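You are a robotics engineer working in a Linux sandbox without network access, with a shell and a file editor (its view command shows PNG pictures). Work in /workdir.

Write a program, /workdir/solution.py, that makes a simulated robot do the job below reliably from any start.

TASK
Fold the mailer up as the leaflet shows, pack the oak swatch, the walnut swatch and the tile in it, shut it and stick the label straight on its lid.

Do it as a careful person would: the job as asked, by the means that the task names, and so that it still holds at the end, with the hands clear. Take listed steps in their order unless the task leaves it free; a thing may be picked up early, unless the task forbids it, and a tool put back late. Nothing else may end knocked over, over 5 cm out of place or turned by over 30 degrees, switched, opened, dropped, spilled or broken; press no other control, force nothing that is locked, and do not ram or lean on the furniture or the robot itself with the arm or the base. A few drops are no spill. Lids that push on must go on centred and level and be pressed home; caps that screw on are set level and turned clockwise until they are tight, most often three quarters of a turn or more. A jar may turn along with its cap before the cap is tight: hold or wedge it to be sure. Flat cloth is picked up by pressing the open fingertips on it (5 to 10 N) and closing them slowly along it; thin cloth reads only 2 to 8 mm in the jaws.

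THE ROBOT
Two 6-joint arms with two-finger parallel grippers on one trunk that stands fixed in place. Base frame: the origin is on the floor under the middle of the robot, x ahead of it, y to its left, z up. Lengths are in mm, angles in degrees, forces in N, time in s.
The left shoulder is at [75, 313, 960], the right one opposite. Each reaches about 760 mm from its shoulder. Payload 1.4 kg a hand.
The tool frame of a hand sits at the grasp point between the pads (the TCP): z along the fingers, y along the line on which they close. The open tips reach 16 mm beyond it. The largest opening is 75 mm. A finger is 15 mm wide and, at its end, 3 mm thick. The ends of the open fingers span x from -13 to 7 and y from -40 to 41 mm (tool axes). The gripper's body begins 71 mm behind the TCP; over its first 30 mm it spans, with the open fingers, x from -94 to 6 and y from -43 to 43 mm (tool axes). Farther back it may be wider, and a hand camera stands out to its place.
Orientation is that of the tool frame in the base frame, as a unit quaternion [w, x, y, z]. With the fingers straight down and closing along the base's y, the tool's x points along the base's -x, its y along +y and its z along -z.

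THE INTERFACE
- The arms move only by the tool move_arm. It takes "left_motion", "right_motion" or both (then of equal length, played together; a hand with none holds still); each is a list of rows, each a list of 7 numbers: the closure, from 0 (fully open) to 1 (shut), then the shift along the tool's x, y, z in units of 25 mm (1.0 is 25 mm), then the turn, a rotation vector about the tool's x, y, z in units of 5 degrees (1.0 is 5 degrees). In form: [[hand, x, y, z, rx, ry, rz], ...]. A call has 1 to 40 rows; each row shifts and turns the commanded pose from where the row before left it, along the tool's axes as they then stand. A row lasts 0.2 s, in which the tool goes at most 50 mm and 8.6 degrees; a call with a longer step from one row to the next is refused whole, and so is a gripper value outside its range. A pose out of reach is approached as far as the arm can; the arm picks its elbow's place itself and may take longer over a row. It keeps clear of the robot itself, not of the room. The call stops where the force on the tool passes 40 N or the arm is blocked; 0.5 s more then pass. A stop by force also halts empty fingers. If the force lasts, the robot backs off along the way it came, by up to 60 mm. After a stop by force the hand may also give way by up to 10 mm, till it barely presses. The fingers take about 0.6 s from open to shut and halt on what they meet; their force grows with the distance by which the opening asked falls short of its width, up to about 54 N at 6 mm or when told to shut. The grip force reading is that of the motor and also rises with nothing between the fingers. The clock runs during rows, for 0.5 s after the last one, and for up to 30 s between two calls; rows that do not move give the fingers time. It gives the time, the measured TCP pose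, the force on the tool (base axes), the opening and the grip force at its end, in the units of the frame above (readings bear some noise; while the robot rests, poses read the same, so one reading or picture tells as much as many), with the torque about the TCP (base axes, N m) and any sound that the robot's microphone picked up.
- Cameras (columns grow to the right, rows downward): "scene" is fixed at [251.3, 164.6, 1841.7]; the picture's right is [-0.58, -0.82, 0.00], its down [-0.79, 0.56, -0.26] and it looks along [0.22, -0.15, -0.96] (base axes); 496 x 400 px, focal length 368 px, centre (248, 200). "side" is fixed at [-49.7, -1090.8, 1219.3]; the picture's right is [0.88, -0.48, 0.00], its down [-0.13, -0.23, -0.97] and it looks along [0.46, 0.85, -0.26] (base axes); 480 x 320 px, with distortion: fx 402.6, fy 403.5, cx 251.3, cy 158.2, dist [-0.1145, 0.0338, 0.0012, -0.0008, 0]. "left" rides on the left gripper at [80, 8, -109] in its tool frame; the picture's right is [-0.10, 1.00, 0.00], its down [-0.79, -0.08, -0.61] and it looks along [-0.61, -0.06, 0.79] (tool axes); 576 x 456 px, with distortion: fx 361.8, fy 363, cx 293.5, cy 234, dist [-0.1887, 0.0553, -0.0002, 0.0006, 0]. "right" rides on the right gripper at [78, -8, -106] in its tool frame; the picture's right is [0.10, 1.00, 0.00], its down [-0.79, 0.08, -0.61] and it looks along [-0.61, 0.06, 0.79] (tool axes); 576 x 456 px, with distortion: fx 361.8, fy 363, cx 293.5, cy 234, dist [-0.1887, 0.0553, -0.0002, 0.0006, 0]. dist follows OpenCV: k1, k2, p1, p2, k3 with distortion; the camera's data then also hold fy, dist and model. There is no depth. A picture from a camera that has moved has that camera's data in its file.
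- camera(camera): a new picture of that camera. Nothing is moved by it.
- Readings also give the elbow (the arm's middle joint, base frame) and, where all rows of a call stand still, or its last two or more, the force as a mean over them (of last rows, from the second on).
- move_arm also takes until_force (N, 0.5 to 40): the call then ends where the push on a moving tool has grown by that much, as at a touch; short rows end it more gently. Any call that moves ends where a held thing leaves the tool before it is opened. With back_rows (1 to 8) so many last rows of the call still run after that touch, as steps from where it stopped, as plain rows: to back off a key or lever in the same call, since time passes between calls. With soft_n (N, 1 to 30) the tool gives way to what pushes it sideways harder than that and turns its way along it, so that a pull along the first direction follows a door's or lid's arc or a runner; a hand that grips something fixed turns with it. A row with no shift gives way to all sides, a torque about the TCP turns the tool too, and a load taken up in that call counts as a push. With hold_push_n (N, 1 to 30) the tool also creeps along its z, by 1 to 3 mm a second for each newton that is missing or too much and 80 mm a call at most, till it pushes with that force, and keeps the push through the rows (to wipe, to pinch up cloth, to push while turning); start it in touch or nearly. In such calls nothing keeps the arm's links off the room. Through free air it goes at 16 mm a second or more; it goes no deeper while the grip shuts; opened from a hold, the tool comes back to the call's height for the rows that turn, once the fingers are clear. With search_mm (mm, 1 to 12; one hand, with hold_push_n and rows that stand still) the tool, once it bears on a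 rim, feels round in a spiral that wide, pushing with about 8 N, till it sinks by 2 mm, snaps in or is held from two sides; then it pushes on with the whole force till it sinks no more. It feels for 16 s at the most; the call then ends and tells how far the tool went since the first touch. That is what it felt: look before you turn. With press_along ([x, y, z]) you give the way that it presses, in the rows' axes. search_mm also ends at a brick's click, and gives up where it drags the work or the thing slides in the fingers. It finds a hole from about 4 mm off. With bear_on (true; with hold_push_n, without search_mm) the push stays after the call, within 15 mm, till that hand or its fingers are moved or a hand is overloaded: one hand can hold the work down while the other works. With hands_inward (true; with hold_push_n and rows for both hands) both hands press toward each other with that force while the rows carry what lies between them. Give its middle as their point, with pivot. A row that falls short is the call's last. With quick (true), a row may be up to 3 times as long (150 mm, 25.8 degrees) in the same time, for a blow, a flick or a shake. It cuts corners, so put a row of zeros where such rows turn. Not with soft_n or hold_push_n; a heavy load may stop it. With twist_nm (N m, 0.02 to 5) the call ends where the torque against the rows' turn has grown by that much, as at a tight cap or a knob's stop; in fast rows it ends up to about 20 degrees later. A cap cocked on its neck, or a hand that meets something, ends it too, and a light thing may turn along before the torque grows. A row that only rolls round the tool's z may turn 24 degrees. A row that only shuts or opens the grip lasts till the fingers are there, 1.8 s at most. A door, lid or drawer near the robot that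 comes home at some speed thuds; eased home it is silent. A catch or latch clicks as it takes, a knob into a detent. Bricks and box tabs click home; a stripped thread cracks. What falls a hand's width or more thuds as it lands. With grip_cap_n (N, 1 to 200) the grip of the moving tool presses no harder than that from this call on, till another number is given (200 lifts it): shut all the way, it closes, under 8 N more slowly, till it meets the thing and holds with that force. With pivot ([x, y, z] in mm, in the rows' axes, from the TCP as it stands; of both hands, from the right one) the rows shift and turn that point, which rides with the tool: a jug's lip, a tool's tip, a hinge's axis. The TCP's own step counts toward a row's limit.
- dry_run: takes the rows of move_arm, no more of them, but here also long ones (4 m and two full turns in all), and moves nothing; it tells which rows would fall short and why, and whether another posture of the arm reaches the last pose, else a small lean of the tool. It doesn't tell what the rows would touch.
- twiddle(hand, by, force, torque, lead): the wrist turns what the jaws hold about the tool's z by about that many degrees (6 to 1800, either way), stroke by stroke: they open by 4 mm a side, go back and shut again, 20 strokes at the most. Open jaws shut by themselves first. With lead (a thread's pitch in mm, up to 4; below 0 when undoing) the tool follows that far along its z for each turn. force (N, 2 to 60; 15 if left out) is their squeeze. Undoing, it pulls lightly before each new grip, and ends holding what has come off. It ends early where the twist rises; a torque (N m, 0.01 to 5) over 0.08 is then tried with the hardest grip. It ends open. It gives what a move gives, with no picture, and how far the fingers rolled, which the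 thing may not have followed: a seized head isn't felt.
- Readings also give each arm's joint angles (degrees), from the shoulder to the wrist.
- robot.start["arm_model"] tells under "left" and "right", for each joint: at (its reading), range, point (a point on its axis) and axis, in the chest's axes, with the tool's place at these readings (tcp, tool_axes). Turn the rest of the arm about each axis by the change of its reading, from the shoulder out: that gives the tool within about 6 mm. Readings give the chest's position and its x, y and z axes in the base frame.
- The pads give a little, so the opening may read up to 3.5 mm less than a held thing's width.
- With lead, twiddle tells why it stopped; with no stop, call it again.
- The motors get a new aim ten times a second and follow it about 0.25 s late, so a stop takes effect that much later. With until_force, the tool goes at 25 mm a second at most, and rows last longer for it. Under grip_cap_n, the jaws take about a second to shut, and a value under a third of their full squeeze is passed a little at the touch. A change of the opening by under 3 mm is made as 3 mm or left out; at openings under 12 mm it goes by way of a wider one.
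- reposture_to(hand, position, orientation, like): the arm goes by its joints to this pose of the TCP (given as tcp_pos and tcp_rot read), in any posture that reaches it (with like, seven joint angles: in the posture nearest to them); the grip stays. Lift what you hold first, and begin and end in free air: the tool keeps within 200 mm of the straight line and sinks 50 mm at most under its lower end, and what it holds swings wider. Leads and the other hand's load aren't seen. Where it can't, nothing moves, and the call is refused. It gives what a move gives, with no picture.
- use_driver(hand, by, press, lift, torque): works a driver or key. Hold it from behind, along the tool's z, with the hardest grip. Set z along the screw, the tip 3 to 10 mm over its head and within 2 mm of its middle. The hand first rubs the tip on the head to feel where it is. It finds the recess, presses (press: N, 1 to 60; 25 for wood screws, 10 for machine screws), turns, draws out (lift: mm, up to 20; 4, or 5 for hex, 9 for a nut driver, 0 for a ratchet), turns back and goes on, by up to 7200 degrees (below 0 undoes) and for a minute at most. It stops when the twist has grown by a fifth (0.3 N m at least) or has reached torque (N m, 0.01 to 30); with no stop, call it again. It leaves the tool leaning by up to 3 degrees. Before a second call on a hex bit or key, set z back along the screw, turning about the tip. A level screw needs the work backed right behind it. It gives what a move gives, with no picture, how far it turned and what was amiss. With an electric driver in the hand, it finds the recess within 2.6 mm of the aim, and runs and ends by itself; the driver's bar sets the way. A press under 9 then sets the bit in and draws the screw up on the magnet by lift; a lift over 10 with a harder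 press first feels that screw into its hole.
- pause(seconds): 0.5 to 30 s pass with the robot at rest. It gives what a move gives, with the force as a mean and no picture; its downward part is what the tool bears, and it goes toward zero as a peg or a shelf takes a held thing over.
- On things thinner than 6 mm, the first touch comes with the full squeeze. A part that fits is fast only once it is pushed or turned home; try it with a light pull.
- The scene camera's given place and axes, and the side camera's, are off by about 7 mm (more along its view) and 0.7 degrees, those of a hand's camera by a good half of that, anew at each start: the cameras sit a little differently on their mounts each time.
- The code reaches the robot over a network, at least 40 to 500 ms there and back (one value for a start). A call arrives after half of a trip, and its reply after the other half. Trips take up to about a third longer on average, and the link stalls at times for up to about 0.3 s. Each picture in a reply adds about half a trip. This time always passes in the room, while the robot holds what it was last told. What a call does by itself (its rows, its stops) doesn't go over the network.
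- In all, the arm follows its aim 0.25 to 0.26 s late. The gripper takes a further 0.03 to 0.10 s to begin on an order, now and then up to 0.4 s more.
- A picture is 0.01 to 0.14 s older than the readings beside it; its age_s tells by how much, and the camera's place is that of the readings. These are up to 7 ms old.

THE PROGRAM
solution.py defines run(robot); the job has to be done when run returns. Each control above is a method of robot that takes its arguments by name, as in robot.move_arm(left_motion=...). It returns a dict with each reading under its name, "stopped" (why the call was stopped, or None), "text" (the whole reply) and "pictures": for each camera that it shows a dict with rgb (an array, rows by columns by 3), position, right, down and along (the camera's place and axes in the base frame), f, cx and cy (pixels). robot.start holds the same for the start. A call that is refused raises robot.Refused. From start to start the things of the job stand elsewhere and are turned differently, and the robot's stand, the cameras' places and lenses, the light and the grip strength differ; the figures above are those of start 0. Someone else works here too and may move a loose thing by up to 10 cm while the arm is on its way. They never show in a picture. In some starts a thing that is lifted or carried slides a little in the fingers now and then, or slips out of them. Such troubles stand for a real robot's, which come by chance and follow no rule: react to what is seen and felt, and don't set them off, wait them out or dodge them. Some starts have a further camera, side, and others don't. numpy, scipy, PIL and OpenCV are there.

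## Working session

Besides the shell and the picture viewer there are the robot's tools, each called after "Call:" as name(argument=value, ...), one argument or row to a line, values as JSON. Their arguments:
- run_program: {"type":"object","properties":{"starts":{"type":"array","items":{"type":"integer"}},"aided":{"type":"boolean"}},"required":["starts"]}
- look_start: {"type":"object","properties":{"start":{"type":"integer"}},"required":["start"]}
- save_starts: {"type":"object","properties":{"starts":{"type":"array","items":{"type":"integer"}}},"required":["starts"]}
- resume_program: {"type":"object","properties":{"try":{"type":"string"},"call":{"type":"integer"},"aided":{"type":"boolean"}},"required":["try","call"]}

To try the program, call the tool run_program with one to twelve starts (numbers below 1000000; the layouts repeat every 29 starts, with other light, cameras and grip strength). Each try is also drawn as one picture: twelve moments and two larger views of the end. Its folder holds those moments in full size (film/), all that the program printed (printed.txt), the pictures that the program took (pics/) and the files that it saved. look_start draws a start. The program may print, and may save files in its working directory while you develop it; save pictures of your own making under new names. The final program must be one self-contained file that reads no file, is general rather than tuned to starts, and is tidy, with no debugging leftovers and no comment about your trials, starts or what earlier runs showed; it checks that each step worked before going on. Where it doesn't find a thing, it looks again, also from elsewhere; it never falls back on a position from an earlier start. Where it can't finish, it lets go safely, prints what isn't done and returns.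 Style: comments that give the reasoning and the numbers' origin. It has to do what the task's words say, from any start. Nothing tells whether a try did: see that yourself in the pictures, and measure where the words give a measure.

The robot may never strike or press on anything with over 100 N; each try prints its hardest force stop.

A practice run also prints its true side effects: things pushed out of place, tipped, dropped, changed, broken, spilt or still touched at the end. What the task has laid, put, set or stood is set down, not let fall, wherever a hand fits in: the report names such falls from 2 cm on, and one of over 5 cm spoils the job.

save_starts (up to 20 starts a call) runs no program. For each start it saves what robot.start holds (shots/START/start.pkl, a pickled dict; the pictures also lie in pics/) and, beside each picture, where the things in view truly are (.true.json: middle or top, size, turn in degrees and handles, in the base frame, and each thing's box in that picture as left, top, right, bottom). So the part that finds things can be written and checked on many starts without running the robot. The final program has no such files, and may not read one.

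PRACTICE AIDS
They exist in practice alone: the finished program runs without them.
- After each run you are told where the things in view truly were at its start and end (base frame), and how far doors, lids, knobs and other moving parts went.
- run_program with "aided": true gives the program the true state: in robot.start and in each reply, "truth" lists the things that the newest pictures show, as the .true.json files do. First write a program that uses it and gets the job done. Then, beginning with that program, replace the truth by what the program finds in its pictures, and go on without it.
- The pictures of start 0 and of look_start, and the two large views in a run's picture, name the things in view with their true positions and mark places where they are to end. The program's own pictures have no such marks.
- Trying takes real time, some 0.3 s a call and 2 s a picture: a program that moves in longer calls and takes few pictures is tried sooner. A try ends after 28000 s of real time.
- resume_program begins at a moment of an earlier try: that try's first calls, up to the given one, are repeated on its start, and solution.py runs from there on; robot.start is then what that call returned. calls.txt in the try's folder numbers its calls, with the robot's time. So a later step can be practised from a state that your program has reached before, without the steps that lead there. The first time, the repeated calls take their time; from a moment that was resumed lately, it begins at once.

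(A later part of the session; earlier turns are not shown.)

```bash
cd /workdir && ls && ls src && wc -l src/*.py && cat mk.sh lg.sh && cat e21.py
```

```text
avg.py
cache
cal.py
cal2.py
e1.py
e10.py
e11.py
e12.py
e13.py
e14.py
e15.py
e16.py
e17.py
e18.py
e19.py
e2.py
e20.py
e21.py
e3.py
e4.py
e5.py
e6.py
e7.py
e8.py
e9.py
kin.py
last.sh
lg.sh
lib0.py
mk.sh
mock.py
mont.py
off.py
p1.py
p2.py
pics
runs
shots
solution.py
src
start0
t.py
v
a_geom.py
b_arm.py
c_model.py
d_vision.py
e_shape.py
g_hands.py
h_move.py
i_fold.py
x_dev.py
   67 src/a_geom.py
  276 src/b_arm.py
  173 src/c_model.py
  227 src/d_vision.py
  174 src/e_shape.py
   87 src/g_hands.py
  174 src/h_move.py
   59 src/i_fold.py
  103 src/x_dev.py
 1340 total
#!/bin/bash
cd /workdir; cat src/[a-w]_*.py src/x_dev.py "$@" > solution.py; python3 -c "import ast;ast.parse(open('solution.py').read())"
#!/bin/bash
# usage: lg.sh [grep pattern] ; all starts of the last run
n=$(ls /workdir/runs | tail -1 | cut -c1-3)
for d in /workdir/runs/${n}_*; do echo "== $(basename $d)"; grep -E "${1:-.}" $d/log.txt | sed -E 's/\[ +/[/g; s/ +/ /g; s/\.( |\])/\1/g; s/-0([] ])/0\1/g' | cut -c1-${2:-190} | tail -${3:-200}; grep -A40 Traceback $d/printed.txt | tail -1; done; date +%H:%M
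class J(Aided,Folder): pass
def run(robot):
    j=J(Dev(robot)); j.setup('034_start0/state_sideways.pkl'); L,R=j.body.arms; room=j.room
    j.go_home(R); j.start_flap(L,'front',0,25); j.go_home(L); j.look(expect=j.mailer.folded({'front':13})); j.fold_front(150); j.go_home(R,L); j.look(expect=j.mailer.folded({'front':88})); j.save('front')
    j.start_flap(L,'tuck'); j.look(expect=j.mailer.folded({'tuck':13})); j.fold_back(152); room.mailer=j.mailer.folded({'back':89,'lid':-45}); j.go_home(L,R); j.look(); j.save('back')
```

```bash
cd /workdir && cat src/a_geom.py src/b_arm.py
```

```text
import numpy as np
import cv2
from scipy.optimize import least_squares

# ---------------------------------------------------------------- geometry
# Lengths in mm, angles in degrees, forces in N.

X, Y, Z = np.eye(3)


class Trouble(Exception):
    """A step that could not be done."""


def vec(*numbers):
    return np.array(numbers, float)


def norm(v):
    return float(np.linalg.norm(v))


def unit(v):
    return np.asarray(v, float) / norm(v)


def sin(angle):
    return np.sin(np.radians(angle))


def cos(angle):
    return np.cos(np.radians(angle))


def bearing(v):
    return float(np.degrees(np.arctan2(v[1], v[0])))


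def wrap(angle, period=360):
    return (angle + period / 2) % period - period / 2


def turn(rotvec):
    """Rotation matrix of a rotation vector."""
    return cv2.Rodrigues(np.radians(np.asarray(rotvec, float)))[0]


def rotvec(R):
    """Rotation vector of a matrix (by way of the quaternion, which stays exact for small turns)."""
    v = vec(R[2, 1] - R[1, 2], R[0, 2] - R[2, 0], R[1, 0] - R[0, 1])
    angle = np.arctan2(norm(v), np.trace(R) - 1)
    if angle > 3:
        return np.degrees(cv2.Rodrigues(R)[0].ravel())
    return np.degrees(angle) * v / max(norm(v), 1e-12)


def from_quaternion(q):
    half = np.degrees(np.arctan2(norm(q[1:]), q[0]))
    return turn(2 * half * np.array(q[1:]) / max(norm(q[1:]), 1e-12))


def tool(heading, tilt=0, lean=0):
    """Tool axes, fingers down, with the camera behind and the jaws closing across the heading.

    tilt swings the tips toward the heading, lean swings them to its left (along the jaws)."""
    return turn(Z * heading) @ turn(X * lean) @ turn(-Y * tilt) @ np.diag([-1.0, 1.0, -1.0])


# ---------------------------------------------------------------- the arms

# Link lengths and joint ranges as robot.start["arm_model"] gives them.
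UPPER_ARM, FOREARM, WRIST, HAND, CRANK = 264.0, (245.0, 60.0), 74.0, 166.3, 44.0
JOINT_RANGE = np.array([[-148, 173], [-88, 118], [15, 175], [-88, 88], [2, 178], [-118, 118]], float)
JOINT_STIFFNESS = np.radians([80, 80, 80, 12, 12, 12])    # N m a degree, from push against sag
LOAD_FLEX = 1.3                 # a link's give under a push, against that fitted for its own weight
TIP = vec(0, 0, 16)             # the middle between the fingertips, from the TCP
TIP_HALF = 7.0                  # half a fingertip's width
FULL_OPENING = 75.0

# What the readings are off by, found anew in every run: joint zeros (6), give of the links under
# their weight (6), turn (3) and shift (3) of the shoulder, turn (3) and shift (3) of the camera.
ERROR_USUAL = np.r_[np.zeros(6), 0, .05, .05, .5, .7, 0, 0, -1, 0, 0, 0, 4, np.zeros(6)]
ERROR_SPREAD = np.r_[1, 1, 1, 3, 3, 3, .01, .1, .1, .4, .5, .01, .7, .7, .7, 12, 8, 8, .4, .4, .4, 5, 5, 7]


class Pose:
    """A place for the fingertips, with the jaws' opening and the push and moment they are to exert there."""

    def __init__(self, p, R, opening=0.0, push=(0, 0, 0), moment=(0, 0, 0)):
        self.p, self.R, self.opening = np.array(p, float), R, opening
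        self.push, self.moment = np.array(push, float), np.array(moment, float)

    def but(self, shift=(0, 0, 0), opening=None, push=(0, 0, 0), moment=(0, 0, 0)):
        return Pose(self.p + shift, self.R, self.opening if opening is None else opening, push, moment)

    def back(self, distance, opening=None):
        return self.but(-distance * self.R[:, 2], opening)

    def swung(self, centre, turned):
        """This pose turned about a point by a rotation vector."""
        R = turn(turned)
        return Pose(centre + R @ (self.p - centre), R @ self.R, self.opening)

    def toward(self, other, t):
        p, opening, push, moment = (getattr(self, name) * (1 - t) + getattr(other, name) * t
                                    for name in ("p", "opening", "push", "moment"))
        return Pose(p, self.R @ turn(t * rotvec(self.R.T @ other.R)), opening, push, moment)


class Arm:
    """One arm's kinematics, as read by its motors and as they truly are."""

    def __init__(self, name):
        self.name = name
        self.side = 1 if name == "left" else -1
        self.shoulder = vec(60, 300 * self.side, 960)
        self.error = ERROR_USUAL.copy()
        self.q = None           # joint readings
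        self.aim = None         # TCP pose last commanded
        self.goal = None        # the Pose that this was meant to give
        self.trim = np.zeros(6)  # added to the joints' aim against friction and load
        self.opening = FULL_OPENING

    def home(self):
        """Out of the other arm's and the scene camera's way."""
        return Pose((290, self.side * 360, 930), tool(-self.side * 20, 10))

    def outward(self, p):
        """The heading from the shoulder to p, and how far that is."""
        return bearing(p - self.shoulder), norm((p - self.shoulder)[:2])

    def chain(self, q):
        """TCP, tool axes and each joint's point and axis."""
        s = -self.side
        R, p = np.eye(3), self.shoulder
        links = (vec(20, 0, 0), Z * UPPER_ARM, vec(FOREARM[0], 0, FOREARM[1]), X * WRIST, X * 0,
                 vec(HAND, 0, -CRANK))
        points, axes = [], []
        for axis, angle, link in zip((s * Z, Y, Y, Y, -s * Z, s * X), q - vec(0, 0, 90, 0, 90, 0), links):
            points.append(p)
            axes.append(R @ axis)
            R = R @ turn(axis * angle)
            p = p + R @ link
        return p, R @ np.array([-Z, Y, X]).T, np.array(points), np.array(axes)

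    def joints(self, p, R):
        """Joint angles that put the TCP there, elbow up; None if it is too far."""
        z = R[:, 2]
        centre = p - HAND * z - CRANK * R[:, 0] - self.shoulder
        swing = bearing(centre)
        out, across = vec(cos(swing), sin(swing), 0), vec(-sin(swing), cos(swing), 0)
        link = z - across * (z @ across)
        if norm(link) < 1e-3:
            return None
        link = unit(link)
        wrist = centre - WRIST * link
        reach, fore = vec(wrist @ out - 20, wrist[2]), norm(FOREARM)
        d = norm(reach)
        if not 60 < d < UPPER_ARM + fore - 0.01:
            return None
        at_shoulder = np.degrees(np.arccos((UPPER_ARM ** 2 + d * d - fore ** 2) / (2 * UPPER_ARM * d)))
        at_elbow = np.degrees(np.arccos((UPPER_ARM ** 2 + fore ** 2 - d * d) / (2 * UPPER_ARM * fore)))
        lift = 90 - bearing(reach) - at_shoulder
        elbow = 180 + bearing(FOREARM) - at_elbow
        pitch = wrap(bearing((link @ out, -link[2])) - lift - elbow + 90)
        yaw = bearing((z @ link, z @ across))
        rest = np.cross(across, link)
        roll = bearing((rest @ R[:, 0], np.cross(rest, R[:, 0]) @ z))
        s = -self.side
        return vec(s * swing, lift, elbow, pitch, 90 - s * yaw, s * roll)

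    def weight_torques(self, q):
        """N m on each joint from about a kilogram each at the elbow, the wrist and the hand."""
        p, R, points, axes = self.chain(q)
        masses = ((points[2], 12, 2), (points[3], 10, 3), (p - R @ vec(CRANK, 0, 90), 9, 6))
        torques = np.zeros(6)
        for place, weight, count in masses:
            torques[:count] += (np.cross(place - points, -Z * weight) * axes).sum(1)[:count] / 1000
        return torques

    def truly(self, q, error=None, torques=None):
        """Where the TCP and the tool axes truly are at these readings."""
        e = self.error if error is None else error
        torques = self.weight_torques(q) if torques is None else torques
        p, R = self.chain(q + e[:6] + e[6:12] * torques)[:2]
        tilt, middle = turn(e[12:15]), vec(400, 0, 800)
        return middle + tilt @ (p - middle) + e[15:18], tilt @ R

    def solve(self, pose, spare=1.0):
        """The readings at which the fingertips truly are at the pose; None if out of reach."""
        e = self.error
        tilt, middle = turn(e[12:15]), vec(400, 0, 800)
        q = self.joints(middle + tilt.T @ (pose.p - pose.R @ TIP - e[15:18] - middle), tilt.T @ pose.R)
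        if q is None:
            return None
        q = q - e[:6] - e[6:12] * self.weight_torques(q)
        return q if self.leeway(q) >= spare else None

    @staticmethod
    def leeway(q):
        return float(min((q - JOINT_RANGE[:, 0]).min(), (JOINT_RANGE[:, 1] - q).min()))

    def load_torques(self, q, pose):
        """N m with which the joints exert the pose's push and moment."""
        p, R, points, axes = self.chain(q)
        return (np.cross(axes, p + R @ TIP - points) @ pose.push + axes @ pose.moment) / 1000

    def flex(self, q, pose):
        """Degrees by which the links give under that load, unseen by the motors."""
        return LOAD_FLEX * self.error[6:12] * self.load_torques(q, pose)

    def yielding(self, q, pose):
        """How far the soft joints must be aimed beyond q to exert that load."""
        return self.load_torques(q, pose) / JOINT_STIFFNESS + self.flex(q, pose)

    def at(self):
        """The fingertips' true pose now."""
        p, R = self.truly(self.q - (self.flex(self.q, self.goal) if self.goal else 0))
        return Pose(p + R @ TIP, R, self.opening)


class Body:
    """Both arms: turns poses of the fingertips into rows and keeps track of the readings."""

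    def __init__(self, robot):
        self.robot = robot
        self.left, self.right = self.arms = Arm("left"), Arm("right")
        self.read(robot.start)
        for arm in self.arms:
            self.anchor(arm)

    def other(self, arm):
        return self.right if arm is self.left else self.left

    def read(self, reply):
        self.reply = reply
        for arm in self.arms:
            arm.read_pose = np.array(reply[arm.name + "_tcp_pos"]), from_quaternion(reply[arm.name + "_tcp_rot"])
            arm.q = np.delete(reply[arm.name + "_joint angles"], 2)
            arm.opening = reply[arm.name + "_opening"]

    @staticmethod
    def anchor(arm):
        """Rows count from the last commanded pose; after a stop that is where the hand stands."""
        opening, arm.goal = arm.goal.opening if arm.goal else arm.opening, None
        arm.aim, arm.goal, arm.trim = arm.read_pose, arm.at().but(opening=opening), np.zeros(6)

    def play(self, tracks, rest=0, **options):
        """Send each arm through its list of (joint aims, opening). True if nothing stopped it."""
        count = max(len(track) for track in tracks.values()) + rest
        for first in range(0, count, 40):
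            motions = {}
            for arm, track in tracks.items():
                rows = motions[arm.name + "_motion"] = []
                for i in range(first, min(first + 40, count)):
                    q, opening = track[min(i, len(track) - 1)]
                    (p0, R0), (p1, R1) = arm.aim, arm.chain(q)[:2]
                    closure = float(np.clip(1 - opening / FULL_OPENING, 0, 1))
                    rows.append([closure, *(R0.T @ (p1 - p0) / 25).tolist(), *(rotvec(R0.T @ R1) / 5).tolist()])
                    arm.aim = p1, R1
            self.read(self.robot.move_arm(**motions, **options))
            short = [arm for arm in tracks
                     if any(arm.name in key and "out of reach" in key for key in self.reply)]
            if self.reply["stopped"] or short:
                for arm in self.arms if self.reply["stopped"] else short:
                    self.anchor(arm)
                return False
        return True

    def track(self, arm, poses, step):
        """Joint aims along straight lines through the poses, at most step mm a row."""
        track, here = [], arm.goal
        q = arm.joints(*arm.aim)
        for goal in poses:
            count = int(np.ceil(max(1, norm(goal.p - here.p) / step, norm(rotvec(here.R.T @ goal.R)) / 7,
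                                    norm(goal.push - here.push) / 5)))
            for i in range(1, count + 1):
                pose = here.toward(goal, i / count)
                aim = arm.solve(pose, spare=0)
                if aim is None:
                    raise Trouble("the %s hand can't reach %s" % (arm.name, np.round(pose.p)))
                aim = aim + arm.yielding(aim, pose) + arm.trim
                track += [(a, pose.opening) for a in self.between(arm, q, aim)]
                q = aim
            here = goal
        arm.goal = here
        return track

    @staticmethod
    def between(arm, q0, q1, step=45, angle=8):
        """Joint aims from q0 to q1, close enough for the limits of a row (50 mm, 8.6 degrees)."""
        count = 1
        while True:
            aims = [q0 + (q1 - q0) * i / count for i in range(count + 1)]
            poses = [arm.chain(q)[:2] for q in aims]
            worst = max(max(norm(b[0] - a[0]) / step, norm(rotvec(a[1].T @ b[1])) / angle)
                        for a, b in zip(poses, poses[1:]))
            if worst <= 1:
                return aims[1:]
            count = max(count + 1, int(np.ceil(count * worst)))

    def move(self, arm, *poses, step=25, rest=0, **options):
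        """Straight lines through the poses."""
        return self.play({arm: self.track(arm, poses, step)}, rest, **options)

    def move_both(self, goals, step=25, rest=0):
        """Straight lines for each arm, in step with each other."""
        tracks = {arm: self.track(arm, poses, step) for arm, poses in goals.items()}
        count = max(map(len, tracks.values()))
        return self.play({arm: [track[i * len(track) // count] for i in range(count)]
                          for arm, track in tracks.items()}, rest)

    def swing(self, arm, *poses, rest=0):
        """Through free air by the joints, which can't run into a joint's limit on the way."""
        q, track = arm.joints(*arm.aim), []
        for pose in poses:
            aim = arm.solve(pose, spare=0)
            if aim is None:
                raise Trouble("the %s hand can't reach %s" % (arm.name, np.round(pose.p)))
            track += [(a, pose.opening) for a in self.between(arm, q, aim)]
            q = aim
        arm.goal, arm.trim = poses[-1], np.zeros(6)
        return self.play({arm: track}, rest)

    def settle(self, *arms, within=1.2, rounds=4, ignoring=(0, 0, 0), most=25):
        """Aim beyond the goal by what friction and load keep the tips short of it; returns what is left.

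        ignoring is a direction in which the tips bear on something."""
        def miss(arm):
            way = arm.goal.p - arm.at().p
            return way - np.multiply(ignoring, way @ ignoring)

        for _ in range(rounds):
            short = {arm: miss(arm) for arm in arms if norm(miss(arm)) > within}
            for arm, way in short.items():
                here = arm.at()
                wanted = arm.solve(Pose(here.p + way * min(1, most / norm(way)), arm.goal.R), spare=-3)
                now = arm.solve(here, spare=-3)
                if wanted is not None and now is not None:
                    arm.trim = arm.trim + wanted - now
            if not short or not self.move_both({arm: [arm.goal] for arm in short}, rest=1):
                break
        return max(norm(miss(arm)) for arm in arms)
```

```bash
cd /workdir && cat src/c_model.py src/e_shape.py
```

```text
# ---------------------------------------------------------------- the mailer
# Its own axes, from the middle of its floor: u to the right as seen from the front wall, v toward
# the lid, w up. The die-cut outline was traced from close pictures of the flat blank.

CARD = 2.6                      # thickness
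HALF_LENGTH, HALF_WIDTH, WALL = 93.3, 56.5, 63.2       # between the creases
EAR_HINGE, WING_HINGE, LID_HINGE, TUCK_HINGE = 90.0, 82.0, 119.7, 229.3
SIDE_EDGE, FRONT_EDGE, TUCK_EDGE = 225.0, -119.0, 286.0


def both_halves(right_half):
    return right_half + [(-u, v) for u, v in reversed(right_half)]


def panels():
    """name: (parent, a point of its crease, the flat direction away from that crease, outline)"""
    found = {
        "floor": (None, (0, 0), (0, 1), both_halves([(93.3, -56.5), (93.3, 56.5)])),
        "front": ("floor", (0, -56.5), (0, -1),
                  both_halves([(0.1, -109), (5, -110.3), (8.7, -114), (10, -119), (90, -119), (90, -56.5)])),
        "back": ("floor", (0, 56.5), (0, 1), both_halves([(90, 56.5), (90, 119.7)])),
        "lid": ("back", (0, LID_HINGE), (0, 1), both_halves([(82, LID_HINGE), (82, TUCK_HINGE)])),
        "tuck": ("lid", (0, TUCK_HINGE), (0, 1),
                 both_halves([(77, TUCK_HINGE), (77, 265), (74, 275), (66, 283), (55, 286)])),
    }
    ear = [(90, 59.5), (142, 59.5), (142, 102), (118, 116), (90, 117.5)]
    for side, s in (("right", 1), ("left", -1)):
        for name, parent, crease, outline in (
                ("front ear", "front", 90, [(u, -v) for u, v in ear]),
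                ("back ear", "back", 90, ear),
                ("outer", "floor", 93.3, [(93.3, -57), (156.4, -57), (156.4, 57), (93.3, 57)]),
                ("top", side + " outer", 156.4, [(156.4, -55), (163.1, -55), (163.1, 55), (156.4, 55)]),
                ("inner", side + " top", 163.1,
                 [(163.1, -53.5), (225, -50.5), (225, -39), (227, -39), (227, -19), (225, -19), (225, 19),
                  (227, 19), (227, 39), (225, 39), (225, 50.5), (163.1, 53.5)]),
                ("wing", "lid", 82, [(82, 122), (98, 128), (112, 138), (124, 152), (136, 170), (137, 204),
                                     (82, 223)])):
            found[side + " " + name] = (parent, (s * crease, 0), (s, 0), [(s * u, v) for u, v in outline])
    return found


PANELS = panels()
NAMES = list(PANELS)
CREASES = NAMES[1:]


def panel_map():
    """Which panel each square millimetre of the flat blank belongs to (-1: none)."""
    grid = np.full((440, 480), -1, np.int16)
    for i, name in enumerate(NAMES):
        corners = np.round((np.array(PANELS[name][3]) + (240, 130)) * 16).astype(np.int32)
        cv2.fillPoly(grid, [corners], i, shift=4)
    return grid


def outline_points(spacing=5):
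    """Points along each panel's rim: their panel, flat place and outward direction."""
    owner, places, normals = [], [], []
    for i, name in enumerate(NAMES):
        corners = np.array(PANELS[name][3], float)
        sense = np.sign(cv2.contourArea(corners.astype(np.float32), oriented=True))
        for a, b in zip(corners, np.roll(corners, -1, 0)):
            count = int(round(norm(b - a) / spacing))
            for k in range(count):
                along = unit(b - a)
                owner.append(i)
                places.append([*(a + (b - a) * (k + .5) / count), 0])
                normals.append([sense * along[1], -sense * along[0], 0])
    return np.array(owner), np.array(places), np.array(normals)


PANEL_MAP = panel_map()
RIM_OWNER, RIM_PLACE, RIM_NORMAL = outline_points()


class Mailer:
    """Where the mailer lies and how far each crease is folded (0 flat, 90 as in the finished box)."""

    def __init__(self, origin, yaw, angles=None):
        self.origin, self.yaw = np.array(origin, float), float(yaw)     # origin lies on the table top
        self.angles = dict.fromkeys(CREASES, 0.0) | dict(angles or {})
        self.axes = turn(Z * yaw)

    def folded(self, angles):
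        return Mailer(self.origin, self.yaw, self.angles | angles)

    def shifted(self, dx, dy, dyaw):
        return Mailer(self.origin + (dx, dy, 0), self.yaw + dyaw, self.angles)

    def toward(self, other, t):
        return Mailer(self.origin + (other.origin - self.origin) * t, self.yaw + (other.yaw - self.yaw) * t,
                      self.angles)

    def point(self, u, v, w=0.0):
        return self.origin + self.axes @ (u, v, w)

    def own(self, p):
        return (p - self.origin) @ self.axes

    def pose(self, place, heading, tilt=0, lean=0, opening=0.0, push=(0, 0, 0)):
        """A pose in the mailer's axes; heading 0 points from the front wall to the lid, 90 to the left."""
        return Pose(self.point(*place), tool(self.yaw + 90 + heading, tilt, lean), opening, self.axes @ push)

    def frames(self):
        """For each panel, the turn and shift that take its flat middle plane to the room."""
        frames = {"floor": (self.axes, self.origin + Z * CARD / 2)}
        for name in CREASES:
            parent, crease, away, _ = PANELS[name]
            fold, crease = turn(vec(away[1], -away[0], 0) * self.angles[name]), vec(*crease, 0)
            R, t = frames[parent]
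            frames[name] = R @ fold, t + R @ (crease - fold @ crease)
        return np.array([frames[n][0] for n in NAMES]), np.array([frames[n][1] for n in NAMES])

    def on(self, name, u, v, w=0.0):
        """Where a point of the flat blank has got to with its panel; w is toward the inside face."""
        R, t = self.frames()
        i = NAMES.index(name)
        return R[i] @ (u, v, w) + t[i]

    def hit(self, eye, rays):
        """The first panel that each ray meets (-1: none) and how far along the ray."""
        first, nearest = np.full(len(rays), -1), np.full(len(rays), np.inf)
        for i, (R, t) in enumerate(zip(*self.frames())):
            start, way = (eye - t) @ R, rays @ R
            far = -start[2] / np.where(np.abs(way[:, 2]) < 1e-9, 1e-9, way[:, 2])
            cell = np.clip(start[:2] + far[:, None] * way[:, :2] + (240.5, 130.5), 0, (479, 439)).astype(int)
            met = (PANEL_MAP[cell[:, 1], cell[:, 0]] == i) & (far > 0) & (far < nearest)
            first[met], nearest[met] = i, far[met]
        return first, nearest


class Crease:
    """Places and hand poses about one crease. Angles count from the panel's flat position.

    facing (1 or -1) says whether the hand faces along the crease's u or v, or against it."""

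    def __init__(self, mailer, name, facing=1):
        parent, point, away, _ = PANELS[name]
        R, t = (each[NAMES.index(parent)] for each in mailer.frames())
        self.origin, self.out, self.up = R @ (*point, 0) + t, R @ (*away, 0), R[:, 2]
        self.along = R @ (abs(away[1]), abs(away[0]), 0)
        self.ahead, self.axis = facing * self.along, np.cross(self.out, self.up)

    def radial(self, angle):
        return cos(angle) * self.out + sin(angle) * self.up

    def flat(self, along, out, up=0.0):
        return self.origin + along * self.along + out * self.out + up * self.up

    def polar(self, along, radius, angle, inward=0.0):
        return self.flat(along, 0) + radius * self.radial(angle) + inward * self.radial(angle + 90)

    def own(self, p):
        """Along the crease, distance from it and angle about it."""
        along, out, up = (p - self.origin) @ np.array([self.along, self.out, self.up]).T
        return vec(along, np.hypot(out, up), bearing((out, up)))

    def pose(self, p, angle, tilt, opening=0.0, finger=0, push=(0, 0, 0)):
        """Fingers parallel to the panel at that angle, pointing at the crease and tilted ahead.

        At p is the leading corner of the inner fingertip (finger 1), of the outer one (-1) or between them."""
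        z = cos(tilt) * -self.radial(angle) + sin(tilt) * self.ahead
        x = cos(tilt) * -self.ahead - sin(tilt) * self.radial(angle)
        to_finger = finger * opening / 2 * self.radial(angle + 90)
        return Pose(p - to_finger - TIP_HALF * np.sign(tilt) * x, np.array([x, np.cross(z, x), z]).T, opening,
                    push, np.cross(to_finger, push))


def flap_depth(name):
    """From a panel's crease to its far edge."""
    _, point, away, outline = PANELS[name]
    return float(((np.array(outline) - point) @ away).max())

# ---------------------------------------------------------------- room for the hands

# A finger's sections from its tip up, measured in side views: tool z, its back in x, its thickness.
FINGER = ((16, -8, 3), (3, -18, 6), (-10, -28, 9), (-19, -37, 13), (-28, -47, 19), (-37, -66, 26),
          (-45, -94, 33), (-58, -94, 33))
# The hand as balls (x, y, z, radius) in tool axes: the shut fingers; the body, wrist and camera.
FINGER_BALLS = np.array([(x, side * (y + 1e-6), z, 0) for z, back, thick in FINGER for side in (-1, 1)
                         for x in np.linspace(back, 7, 2 + int((7 - back) / 12))
                         for y in np.linspace(0, thick, 2 + int(thick / 12))])
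BODY_BALLS = np.array([(x, y, -72, 12) for x in np.linspace(-84, -4, 6) for y in np.linspace(-42, 42, 6)]
                      + [(-CRANK, 0, z, 31) for z in range(-95, -200, -20)] + [(-80, y, -92, 14) for y in (-16, 16)]
                      + [(x, 0, -120, 5) for x in range(-10, 80, 10)] + [(90, y, -117, 19) for y in (-8, 8)], float)
SAMPLE = vec(70, 45, 16)
ELBOW_BENT = 28     # a straighter arm reads small torques as large forces, and is stopped


def finger_points(opening):
    """Points on both fingers, from the middle between their tips, in tool axes."""
    return FINGER_BALLS[:, :3] - TIP + np.outer(np.sign(FINGER_BALLS[:, 1]), Y) * max(opening, 0) / 2


def arm_balls(arm, q, opening):
    """Fingers, hand, wrist and forearm as balls in the room."""
    read, _, points, axes = arm.chain(q)
    p, R = arm.truly(q)
    points = points + p - read
    motor = [[*(points[4] + arm.side * axes[4] * d), 38] for d in (0, 20, 40, 58)]
    links = [[*(points[3] + (other - points[3]) * t), 40]
             for other, steps in ((points[4], (.5,)), (points[2], (0, .15, .3, .45, .6, .8, 1))) for t in steps]
    return np.vstack([np.c_[p + (finger_points(opening) + TIP) @ R.T, FINGER_BALLS[:, 3]],
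                      np.c_[p + BODY_BALLS[:, :3] @ R.T, BODY_BALLS[:, 3]], motor, links])


def ball_gap(a, b):
    """The least distance between two sets of balls."""
    square = (a[:, :3] ** 2).sum(1)[:, None] + (b[:, :3] ** 2).sum(1) - 2 * a[:, :3] @ b[:, :3].T
    return float((np.sqrt(np.maximum(square, 0)) - a[:, 3:] - b[:, 3]).min())


class Box:
    def __init__(self, centre, size, axes=np.eye(3)):
        self.centre, self.half, self.axes = np.array(centre, float), np.array(size, float) / 2, axes

    @property
    def yaw(self):
        return bearing(self.axes[:, 0])

    def distance(self, points):
        """From the box's surface; below zero inside."""
        beyond = np.abs((points - self.centre) @ self.axes) - self.half
        return np.linalg.norm(np.maximum(beyond, 0), axis=-1) + np.minimum(beyond.max(-1), 0)

    def gap(self, balls):
        return float((self.distance(balls[:, :3]) - balls[:, 3]).min())


# The beam that the arms stand on, 20 mm larger all round: the robot keeps clear of it by its own readings.
BEAM = Box((30, 0, 803), (280, 920, 104))


def panel_boxes(mailer):
    boxes = {}
    for name, R, t in zip(NAMES, *mailer.frames()):
        outline = np.array(PANELS[name][3], float)
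        low, high = outline.min(0) + (0, 14 * ("wing" in name)), outline.max(0)     # a wing is cut back at its root
        boxes[name] = Box(t + R @ (*(low + high) / 2, 0), (*(high - low), CARD), R)
    return boxes


class Room:
    """What the hands have to keep clear of, and ways round it."""

    def __init__(self, body):
        self.body = body
        self.table = None       # a Box
        self.things = {}        # name: Box of the feeder, the leaflet and the samples
        self.mailer = None

    @property
    def top(self):
        return self.table.centre[2] + self.table.half[2]

    @property
    def edge(self):
        return self.table.centre[0] - self.table.half[0]

    def obstacles(self, mailer=None):
        mailer = mailer or self.mailer
        return {"table": self.table} | self.things | (panel_boxes(mailer) if mailer else {})

    def other_balls(self, arm, pose=None):
        """The other arm as it stands, or as it would at the pose."""
        other = self.body.other(arm)
        q = other.solve(pose, spare=-3) if pose else other.q
        return arm_balls(other, q, (pose or other).opening)

    @staticmethod
    def clearance(arm, q, opening, boxes, other, touching=()):
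        """The arm's least distance from anything; its fingers may touch what touching names."""
        balls = arm_balls(arm, q, opening)
        gaps = [BEAM.gap(balls[:-6]) + 15, ball_gap(balls, other) - 5]
        gaps += [box.gap(balls[len(FINGER_BALLS) * (name in touching):]) for name, box in boxes.items()]
        return min(gaps)

    def margin(self, arm, poses, touching=(), beside=None, boxes=None):
        """The least clearance over the poses; a degree of a joint's leeway counts as 4 mm."""
        boxes, other, least = boxes or self.obstacles(), self.other_balls(arm, beside), np.inf
        for pose in poses:
            q = arm.solve(pose, spare=0)
            if q is None:
                return -np.inf
            aim = q + arm.yielding(q, pose)
            least = min(least, 4 * arm.leeway(q), 4 * arm.leeway(aim), min(q[2], aim[2]) - ELBOW_BENT,
                        self.clearance(arm, q, pose.opening, boxes, other, touching))
            if pose.push.any():
                least = min(least, self.clearance(arm, aim, pose.opening, {}, other))
        return least

    def way_clearance(self, arm, poses, boxes, other, enough):
        """The least clearance on a swing through the poses, leaving out its very ends."""
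        q, way = arm.q, []
        for pose in poses:
            aim = arm.solve(pose)
            if aim is None:
                return -np.inf
            way += [(a, pose.opening) for a in self.body.between(arm, q, aim, step=22, angle=10)]
            q = aim
        least = np.inf
        for q, opening in way[:-1]:
            least = min(least, self.clearance(arm, q, max(opening, arm.opening), boxes, other))
            if least < enough:
                break
        return least

    def travel(self, arm, pose, without=()):
        """Swing through free air to the pose, by the first way that is well clear or else the clearest."""
        boxes = {name: box for name, box in self.obstacles().items() if name not in without}
        other, here = self.other_balls(arm), arm.at().but(opening=arm.goal.opening)

        def raised(end, height):
            """Above that end of the way; drawn in toward the shoulder where it would be out of reach."""
            inward = unit((arm.shoulder - end.p) * (1, 1, 0))
            for drawn in (0, 20, 40, 70):
                over = end.but(Z * max(height - end.p[2], 0) + inward * drawn)
                if arm.solve(over) is not None:
                    break
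            return over

        ways = [[pose]]
        for height in self.top + vec(70, 120, 170, 230):
            ways += [[raised(here, height), raised(pose, height), pose]]
        rest = arm.home().but(opening=pose.opening)
        for height in self.top + vec(120, 200):
            ways += [[raised(here, height), rest, raised(pose, height), pose]]
        best, chosen = 3, None
        for way in ways:
            clearance = self.way_clearance(arm, way, boxes, other, best)
            if clearance > best + 2 * bool(chosen):
                best, chosen = clearance, way
            if best >= 22:
                break
        if not chosen:
            raise Trouble("no free way for the %s hand" % arm.name)
        if not self.body.swing(arm, *chosen, rest=1):
            raise Trouble("the %s hand met something on its way" % arm.name)


def bearing_on(point, R, way, opening=0.0, force=0.0):
    """The pose in which the fingertips' foremost corner along that way is at the point and pushes."""
    corners = finger_points(opening)[FINGER_BALLS[:, 2] == TIP[2]] @ R.T
    ahead = corners @ way
    corner = corners[ahead > ahead.max() - .3].mean(0)
    return Pose(point - corner, R, opening, force * way, np.cross(corner, force * way))
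```

```bash
cd /workdir && cat src/g_hands.py src/i_fold.py src/x_dev.py
```

```text
# ---------------------------------------------------------------- what the hands do

PRESS = 18          # N on the card: enough for friction to hold it, and well short of the 40 N stop
FRICTION = .55      # of card on the table


def crease_moment(name, angle):
    """N mm that bend a fresh crease so far: elastic to 21 degrees, 30 % as stiff from there on."""
    length = np.ptp(np.array(PANELS[name][3]) @ np.abs(PANELS[name][2][::-1]))
    return np.sign(angle) * length * .021 * (min(abs(angle), 21) + .3 * max(abs(angle) - 21, 0))


def overfold(rest):
    """The angle from which a crease springs back to the given one."""
    return 21 + rest / .68


def reaching(arm, p, least=0):
    """The tilt that a hand facing away from its shoulder needs to get down at p."""
    return float(np.clip((arm.outward(p)[1] - 420) / 4.4, least, 38))


class Hands:
    """The strokes that the job is made of."""

    def __init__(self, robot):
        self.robot = robot
        self.body = Body(robot)
        self.left, self.right = self.body.arms
        self.room = Room(self.body)

    @property
    def mailer(self):
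        return self.room.mailer

    def move(self, arm, *poses, **options):
        if not self.body.move(arm, *poses, **options):
            raise Trouble("the %s hand was stopped: %s" % (arm.name, self.body.reply["stopped"]))

    def go_home(self, *arms):
        for arm in arms:
            if norm(arm.at().p - arm.home().p) > 30:
                self.room.travel(arm, arm.home())

    def approach(self, arm, pose, way=Z * 35, within=1.2):
        """Travel to a place that far off the pose, then go straight in and settle."""
        self.room.travel(arm, pose.but(way))
        self.move(arm, pose, step=15, rest=1)
        self.body.settle(arm, within=within)

    def press(self, poses, force=PRESS):
        """Set fingertips down and press. The push is aimed for only once they are down."""
        for arm, pose in poses.items():
            self.room.travel(arm, pose.but(Z * 35))
        self.body.move_both({arm: [pose.but(Z * 6)] for arm, pose in poses.items()}, step=15, rest=1)
        self.body.settle(*poses, within=2.5, rounds=2)
        self.body.move_both({arm: [pose.but(push=-Z * 3), pose.but(push=-Z * force)]
                             for arm, pose in poses.items()}, step=4, rest=1)

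    def lift_off(self, *arms, height=40):
        """Ease the push, then rise from where the fingertips are."""
        here = {arm: Pose(arm.at().p, arm.goal.R, arm.goal.opening) for arm in arms}
        for arm in arms:
            arm.trim = np.zeros(6)
        self.body.move_both({arm: [pose, pose.but(Z * 12), pose.but(Z * height)] for arm, pose in here.items()},
                            step=15)

    def start_flap(self, arm, name, along=0, tilt=20, facing=1):
        """Raise a flat flap's edge far enough to get a fingertip under it.

        One fingertip stands on the card behind the crease and the other pad squeezes the flap's edge.
        Rocking about the first bends the crease by 34 degrees, of which 13 stay."""
        crease = Crease(self.mailer, name, facing)
        pivot = crease.flat(along, flap_depth(name) + 3.5 - FULL_OPENING, CARD / 2)

        def span(angle, width, opening, force, share=1.0):
            pose = crease.pose(pivot, angle, tilt, width, 1, -Z * force)
            return pose.but(opening=opening, push=pose.push, moment=share * pose.moment)

        self.approach(arm, span(88, 75, 75, 0).but(Z * 6))
        self.move(arm, span(88, 75, 75, 3, .5), span(88, 75, 75, 20, .7), step=4, rest=1)
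        free = span(128, 68, 75, 0)
        self.body.move(arm, span(88, 73, 50, 20, .7), span(88, 71, 50, 21, .7), span(88, 70, 50, 22, .7),
                       span(105, 69, 50, 22), span(128, 68, 50, 22), span(128.5, 68, 50, 20), span(128, 68, 75, 18),
                       free, grip_cap_n=14)
        self.move(arm, free.but(Z * 30), grip_cap_n=200)

# ---------------------------------------------------------------- folding


class Folder(Mover):
    """The leaflet's steps 2 to 5."""

    def fold_front(self, to):
        """With the blank sideways: the left hand holds the floor, a right finger pushes the wall over."""
        mailer, arm = self.mailer, self.right
        crease = Crease(mailer, "front")

        def finger(angle, force=0.0, radius=48):
            opening = np.interp(angle, (40, 90), (45, 20))
            return crease.pose(crease.polar(0, radius, angle, -CARD / 2), 60, 20, opening, -1,
                               force * crease.radial(angle + 90))

        self.press({self.left: bearing_on(mailer.point(0, 26, CARD), tool(mailer.yaw, 20, -35), -Z)})
        self.approach(arm, crease.pose(crease.flat(0, 74, 2), 60, 20, 45, -1), Z * 25)
        self.move(arm, finger(3), step=6)
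        self.move(arm, *[finger(angle, crease_moment("front", angle) / 48) for angle in np.linspace(15, to, 14)],
                  step=8, rest=1)
        self.body.settle(arm)
        arm.trim = np.zeros(6)
        self.move(arm, *[finger(angle) for angle in np.linspace(to - 10, 70, 6)], finger(70).but(Z * 45), step=12)
        self.lift_off(self.left)

    def fold_back(self, to):
        """The left hand grips lid and tuck flap as one and drives the back wall over, the lid leaning back."""
        mailer, arm = self.mailer, self.left
        crease = Crease(mailer, "back")
        edge, grip = TUCK_EDGE - HALF_WIDTH, TUCK_HINGE - LID_HINGE - 13

        def lower_finger(radius, angle, slope):
            return crease.pose(crease.polar(0, radius, angle), slope, 20, 40, -1)

        def holding(back, lid, opening=0.0, effort=1.0):
            """back is the wall's angle, lid the lid's over the table."""
            hinge = crease.polar(0, WALL, back)
            pose = crease.pose(hinge + grip * crease.radial(lid), lid, 20, opening)
            moment = effort * crease_moment("lid", lid - back)
            push = (effort * crease_moment("back", back) - moment) / WALL * crease.radial(back + 90)
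            return pose.but(push=push, moment=np.cross(hinge - pose.p, push) + moment * crease.axis)

        self.press({self.right: mailer.pose((0, -50, CARD + 2.4), -90, 20, 0, 36)})
        self.approach(arm, lower_finger(edge + 12, .6, 42), Z * 25)
        self.move(arm, lower_finger(edge - 16, .1, 42), step=6)
        self.move(arm, lower_finger(edge - 19, 14, 40), lower_finger(edge - 22, 28, 37), step=12)
        self.move(arm, holding(35, 35, 40, 0), step=12, rest=1)
        self.body.settle(arm, within=1.5)
        self.move(arm, holding(35, 35, 0, 0), rest=3)
        self.move(arm, *[holding(back, min(back, 65)) for back in np.linspace(40, to, 12)], step=10, rest=1)
        self.body.settle(arm)
        arm.trim = np.zeros(6)
        self.move(arm, *[holding(back, 65 - (to - back) / 3, 0, (back - 90) / (to - 90))
                         for back in np.linspace(to - 5, 90, 6)], step=10, rest=1)
        free = arm.goal.but(opening=40)
        self.move(arm, free, free.back(90), step=20)
        self.lift_off(self.right, height=80)

# ---------------------------------------------------------------- dev only
import os, pickle, re, time, sys
np.set_printoptions(precision=1, suppress=True, linewidth=200)
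START = int((re.findall(r'start(\d+)', os.getcwd()) or [0])[0])
SHORT={'front':'F','back':'B','right front ear':'RFe','left front ear':'LFe','right back ear':'RBe','left back ear':'LBe','right outer':'Ro','left outer':'Lo','right top':'Rt','left top':'Lt','right inner':'Ri','left inner':'Li','lid':'lid','tuck':'tuck','right wing':'Rw','left wing':'Lw'}
def mine(n):
    n=n[7:].replace('wall top','top').replace(' wall','').replace(' flap','').replace('lid wing','wing'); return n
def log(*a):
    with open('log.txt','a') as f: f.write(' '.join(str(x) for x in a)+'\n')
class Dev:
    """wraps the robot: counts calls, keeps the newest truth"""
    def __init__(s,robot):
        s.r=robot; s.start=robot.start; s.Refused=robot.Refused; s.n=0; s.things={}; s.ang={}; s.fresh=set(); s.take(robot.start); s.shots=[]; s.t=0
    def take(s,r):
        t=r.get('truth',[]); s.fresh=set()
        for x in (t.get('things',[]) if isinstance(t,dict) else t):
            s.things[x['name']]=x
            if x['name'].startswith('mailer ') and 'now' in x: s.ang[mine(x['name'])]=x['now']; s.fresh.add(mine(x['name']))
        s.t=r.get('t',getattr(s,'t',0))
    def __getattr__(s,name):
        def call(**k):
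            r=getattr(s.r,name)(**k); s.n+=1; s.take(r)
            for key,v in r.items():
                if 'reach' in key or 'sound' in key or 'heard' in key: log('!! #%d'%s.n,key,str(v)[:160])
            if r.get('stopped'): log('!! #%d stopped'%s.n,r['stopped'])
            return r
        return call
    def load(s,body):
        c=pickle.load(open('/workdir/cache/cal_%d.pkl'%START,'rb')); s.c=c
        for a in body.arms: a.error=c['err'][a.name].copy(); body.anchor(a)
    def tomine(s,p):
        (o,y),(o2,y2)=s.c['true'],s.c['mine']; return o2+turn(Z*(y2-y))@(np.array(p,float)-o)
    def mailer(s):
        m=s.things['mailer']; return Mailer(s.tomine([*m['centre'][:2],740]),m['yaw']+s.c['mine'][1]-s.c['true'][1],s.ang)
    def state(s):
        m=s.things.get('mailer')
        return ' '.join('%s%s%g'%(SHORT[n],'=' if n in s.fresh else '~',round(s.ang[n])) for n in SHORT if abs(s.ang.get(n,0))>=1)+(' | %g %g %g y%g t%g'%(*m['centre'],m['yaw'],m['tilt']) if m else '')
    def show(s,body,arm,M,tag=''):
        P=arm.at(); log('#%d'%s.n,tag,arm.name[0],M.own(P.p),'e',(P.p-arm.goal.p)@M.axes,'F',np.round(np.array(body.reply[arm.name+'_ft_force'])@M.axes),s.state())
    def snap(s,body,cam,tag=''):
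        r=s.camera(camera=cam); s.shots.append(dict(cam=cam,pic=r['pictures'][cam],reply={k:v for k,v in body.reply.items() if k not in('pictures','text','truth')},ang=dict(s.ang),fresh=set(s.fresh),things=dict(s.things),tag=tag))
        pickle.dump(s.shots,open('shots.pkl','wb'))
    def save(s,body,name,extra=None):
        pickle.dump(dict(arms=[a.__dict__|dict(goal=a.goal.__dict__) for a in body.arms],ang=s.ang,things=s.things,n=s.n,extra=extra,c=getattr(s,'c',None)),open('state_%s.pkl'%name,'wb')); log('== saved',name,'at call',s.n,'t',s.t)
    def restore(s,body,path):
        d=pickle.load(open(path,'rb')); s.ang=d['ang']|s.ang; s.things=d['things']|s.things; s.n=d['n']; s.c=d['c']
        for a,x in zip(body.arms,d['arms']): a.__dict__.update(x); a.goal=Pose(**x['goal'])
        return d['extra']
EDGE={0:353,14:303,22:295,24:195}
class Aided:
    """truth in place of vision"""
    def setup(s,path=None):
        d=s.robot
        if path: s.room.__dict__.update({k:v for k,v in d.restore(s.body,'/workdir/runs/'+path).items()}); s.room.table=Box(*s.room.table); s.room.things={k:Box(*v) for k,v in s.room.things.items()}; s.room.mailer=Mailer(*s.room.mailer)
        else:
            d.load(s.body); e=EDGE[START%29]; o=d.tomine((e+350,-15,720)); s.room.table=Box(o,(700,1300,40))
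            s.room.things['leaflet']=Box(d.tomine((e+450+150,0,900)),(300,520,320))
            s.look_label(); s.look(False)
        play=Body.play
        def logged(b,tracks,rest=0,**o):
            r=play(b,tracks,rest,**o)
            if MOCK:
                for a in tracks:
                    q=a.solve(a.goal,-9); a.q=q+a.flex(q,a.goal); a.read_pose=a.chain(a.q)[:2]; a.keep=a.q
                for a in b.arms:
                    if hasattr(a,'keep'): a.q=a.keep
                for a,t in tracks.items():
                    o2=b.other(a); ob=arm_balls(o2,o2.joints(*o2.aim),o2.opening)
                    w=min((min(BEAM.gap(B[:-6])+15,ball_gap(B,ob)),i) for i,(q,op) in enumerate(t) for B in [arm_balls(a,q,op)])
                    if w[0]<12: log('!! commanded gap %.0f in row %d of %d'%(*w,len(t)),a.name)
                    w=min(a.leeway(q) for q,op in t)
                    if w<3: log('!! leeway %.1f'%w,a.name)
                    B=arm_balls(a,a.q,a.opening); w=ball_gap(B,arm_balls(o2,o2.q,o2.opening))
                    if w<12: log('!! hands gap %.0f'%w)
            f=sys._getframe(1); names=[]
            while f and len(names)<9: names.append(f.f_code.co_name); f=f.f_back
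            if 'travel' in names or 'settle' in names: return r
            s.note(tracks,[n for n in names if n not in('move','move_both','swing','logged')][0]); return r
        Body.play=logged
        settle=Body.settle
        def settled(b,*arms,**o):
            r=settle(b,*arms,**o); s.note(arms,'settled'); return r
        Body.settle=settled
    def note(s,arms,tag):
        M=s.mailer; d=s.robot
        log('#%d'%d.n,tag,*['%s %s e%s F%s o%.0f'%(a.name[0],np.round(M.own(a.at().p)),np.round((a.at().p-a.goal.p)@M.axes),np.round(np.array(s.body.reply[a.name+'_ft_force'])@M.axes),a.opening) for a in arms],d.state())
    def look_label(s):
        d=s.robot; x=d.things['label']; R=turn(Z*x['yaw'])
        s.room.things['feeder']=Box(d.tomine(vec(*x['centre'][:2],778)+R@(0,36,0)),(120,142,76),R)
    def look(s,snap=True,expect=None):
        d=s.robot
        if MOCK and snap:
            if expect: s.room.mailer=expect
            return
        if snap: d.snap(s.body,'scene')
        s.room.mailer=d.mailer()
        for k in SAMPLES: x=d.things[k]; s.room.things[k]=Box(d.tomine(x['centre']),SAMPLE,turn(Z*x['yaw']))
        log('look',d.state())
    def save(s,name):
        r=s.room; B=lambda b:(b.centre,2*b.half,b.axes)
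        s.robot.save(s.body,name,dict(table=B(r.table),things={k:B(v) for k,v in r.things.items()},mailer=(r.mailer.origin,r.mailer.yaw,r.mailer.angles)))
MOCK='mock' in os.getcwd()
```

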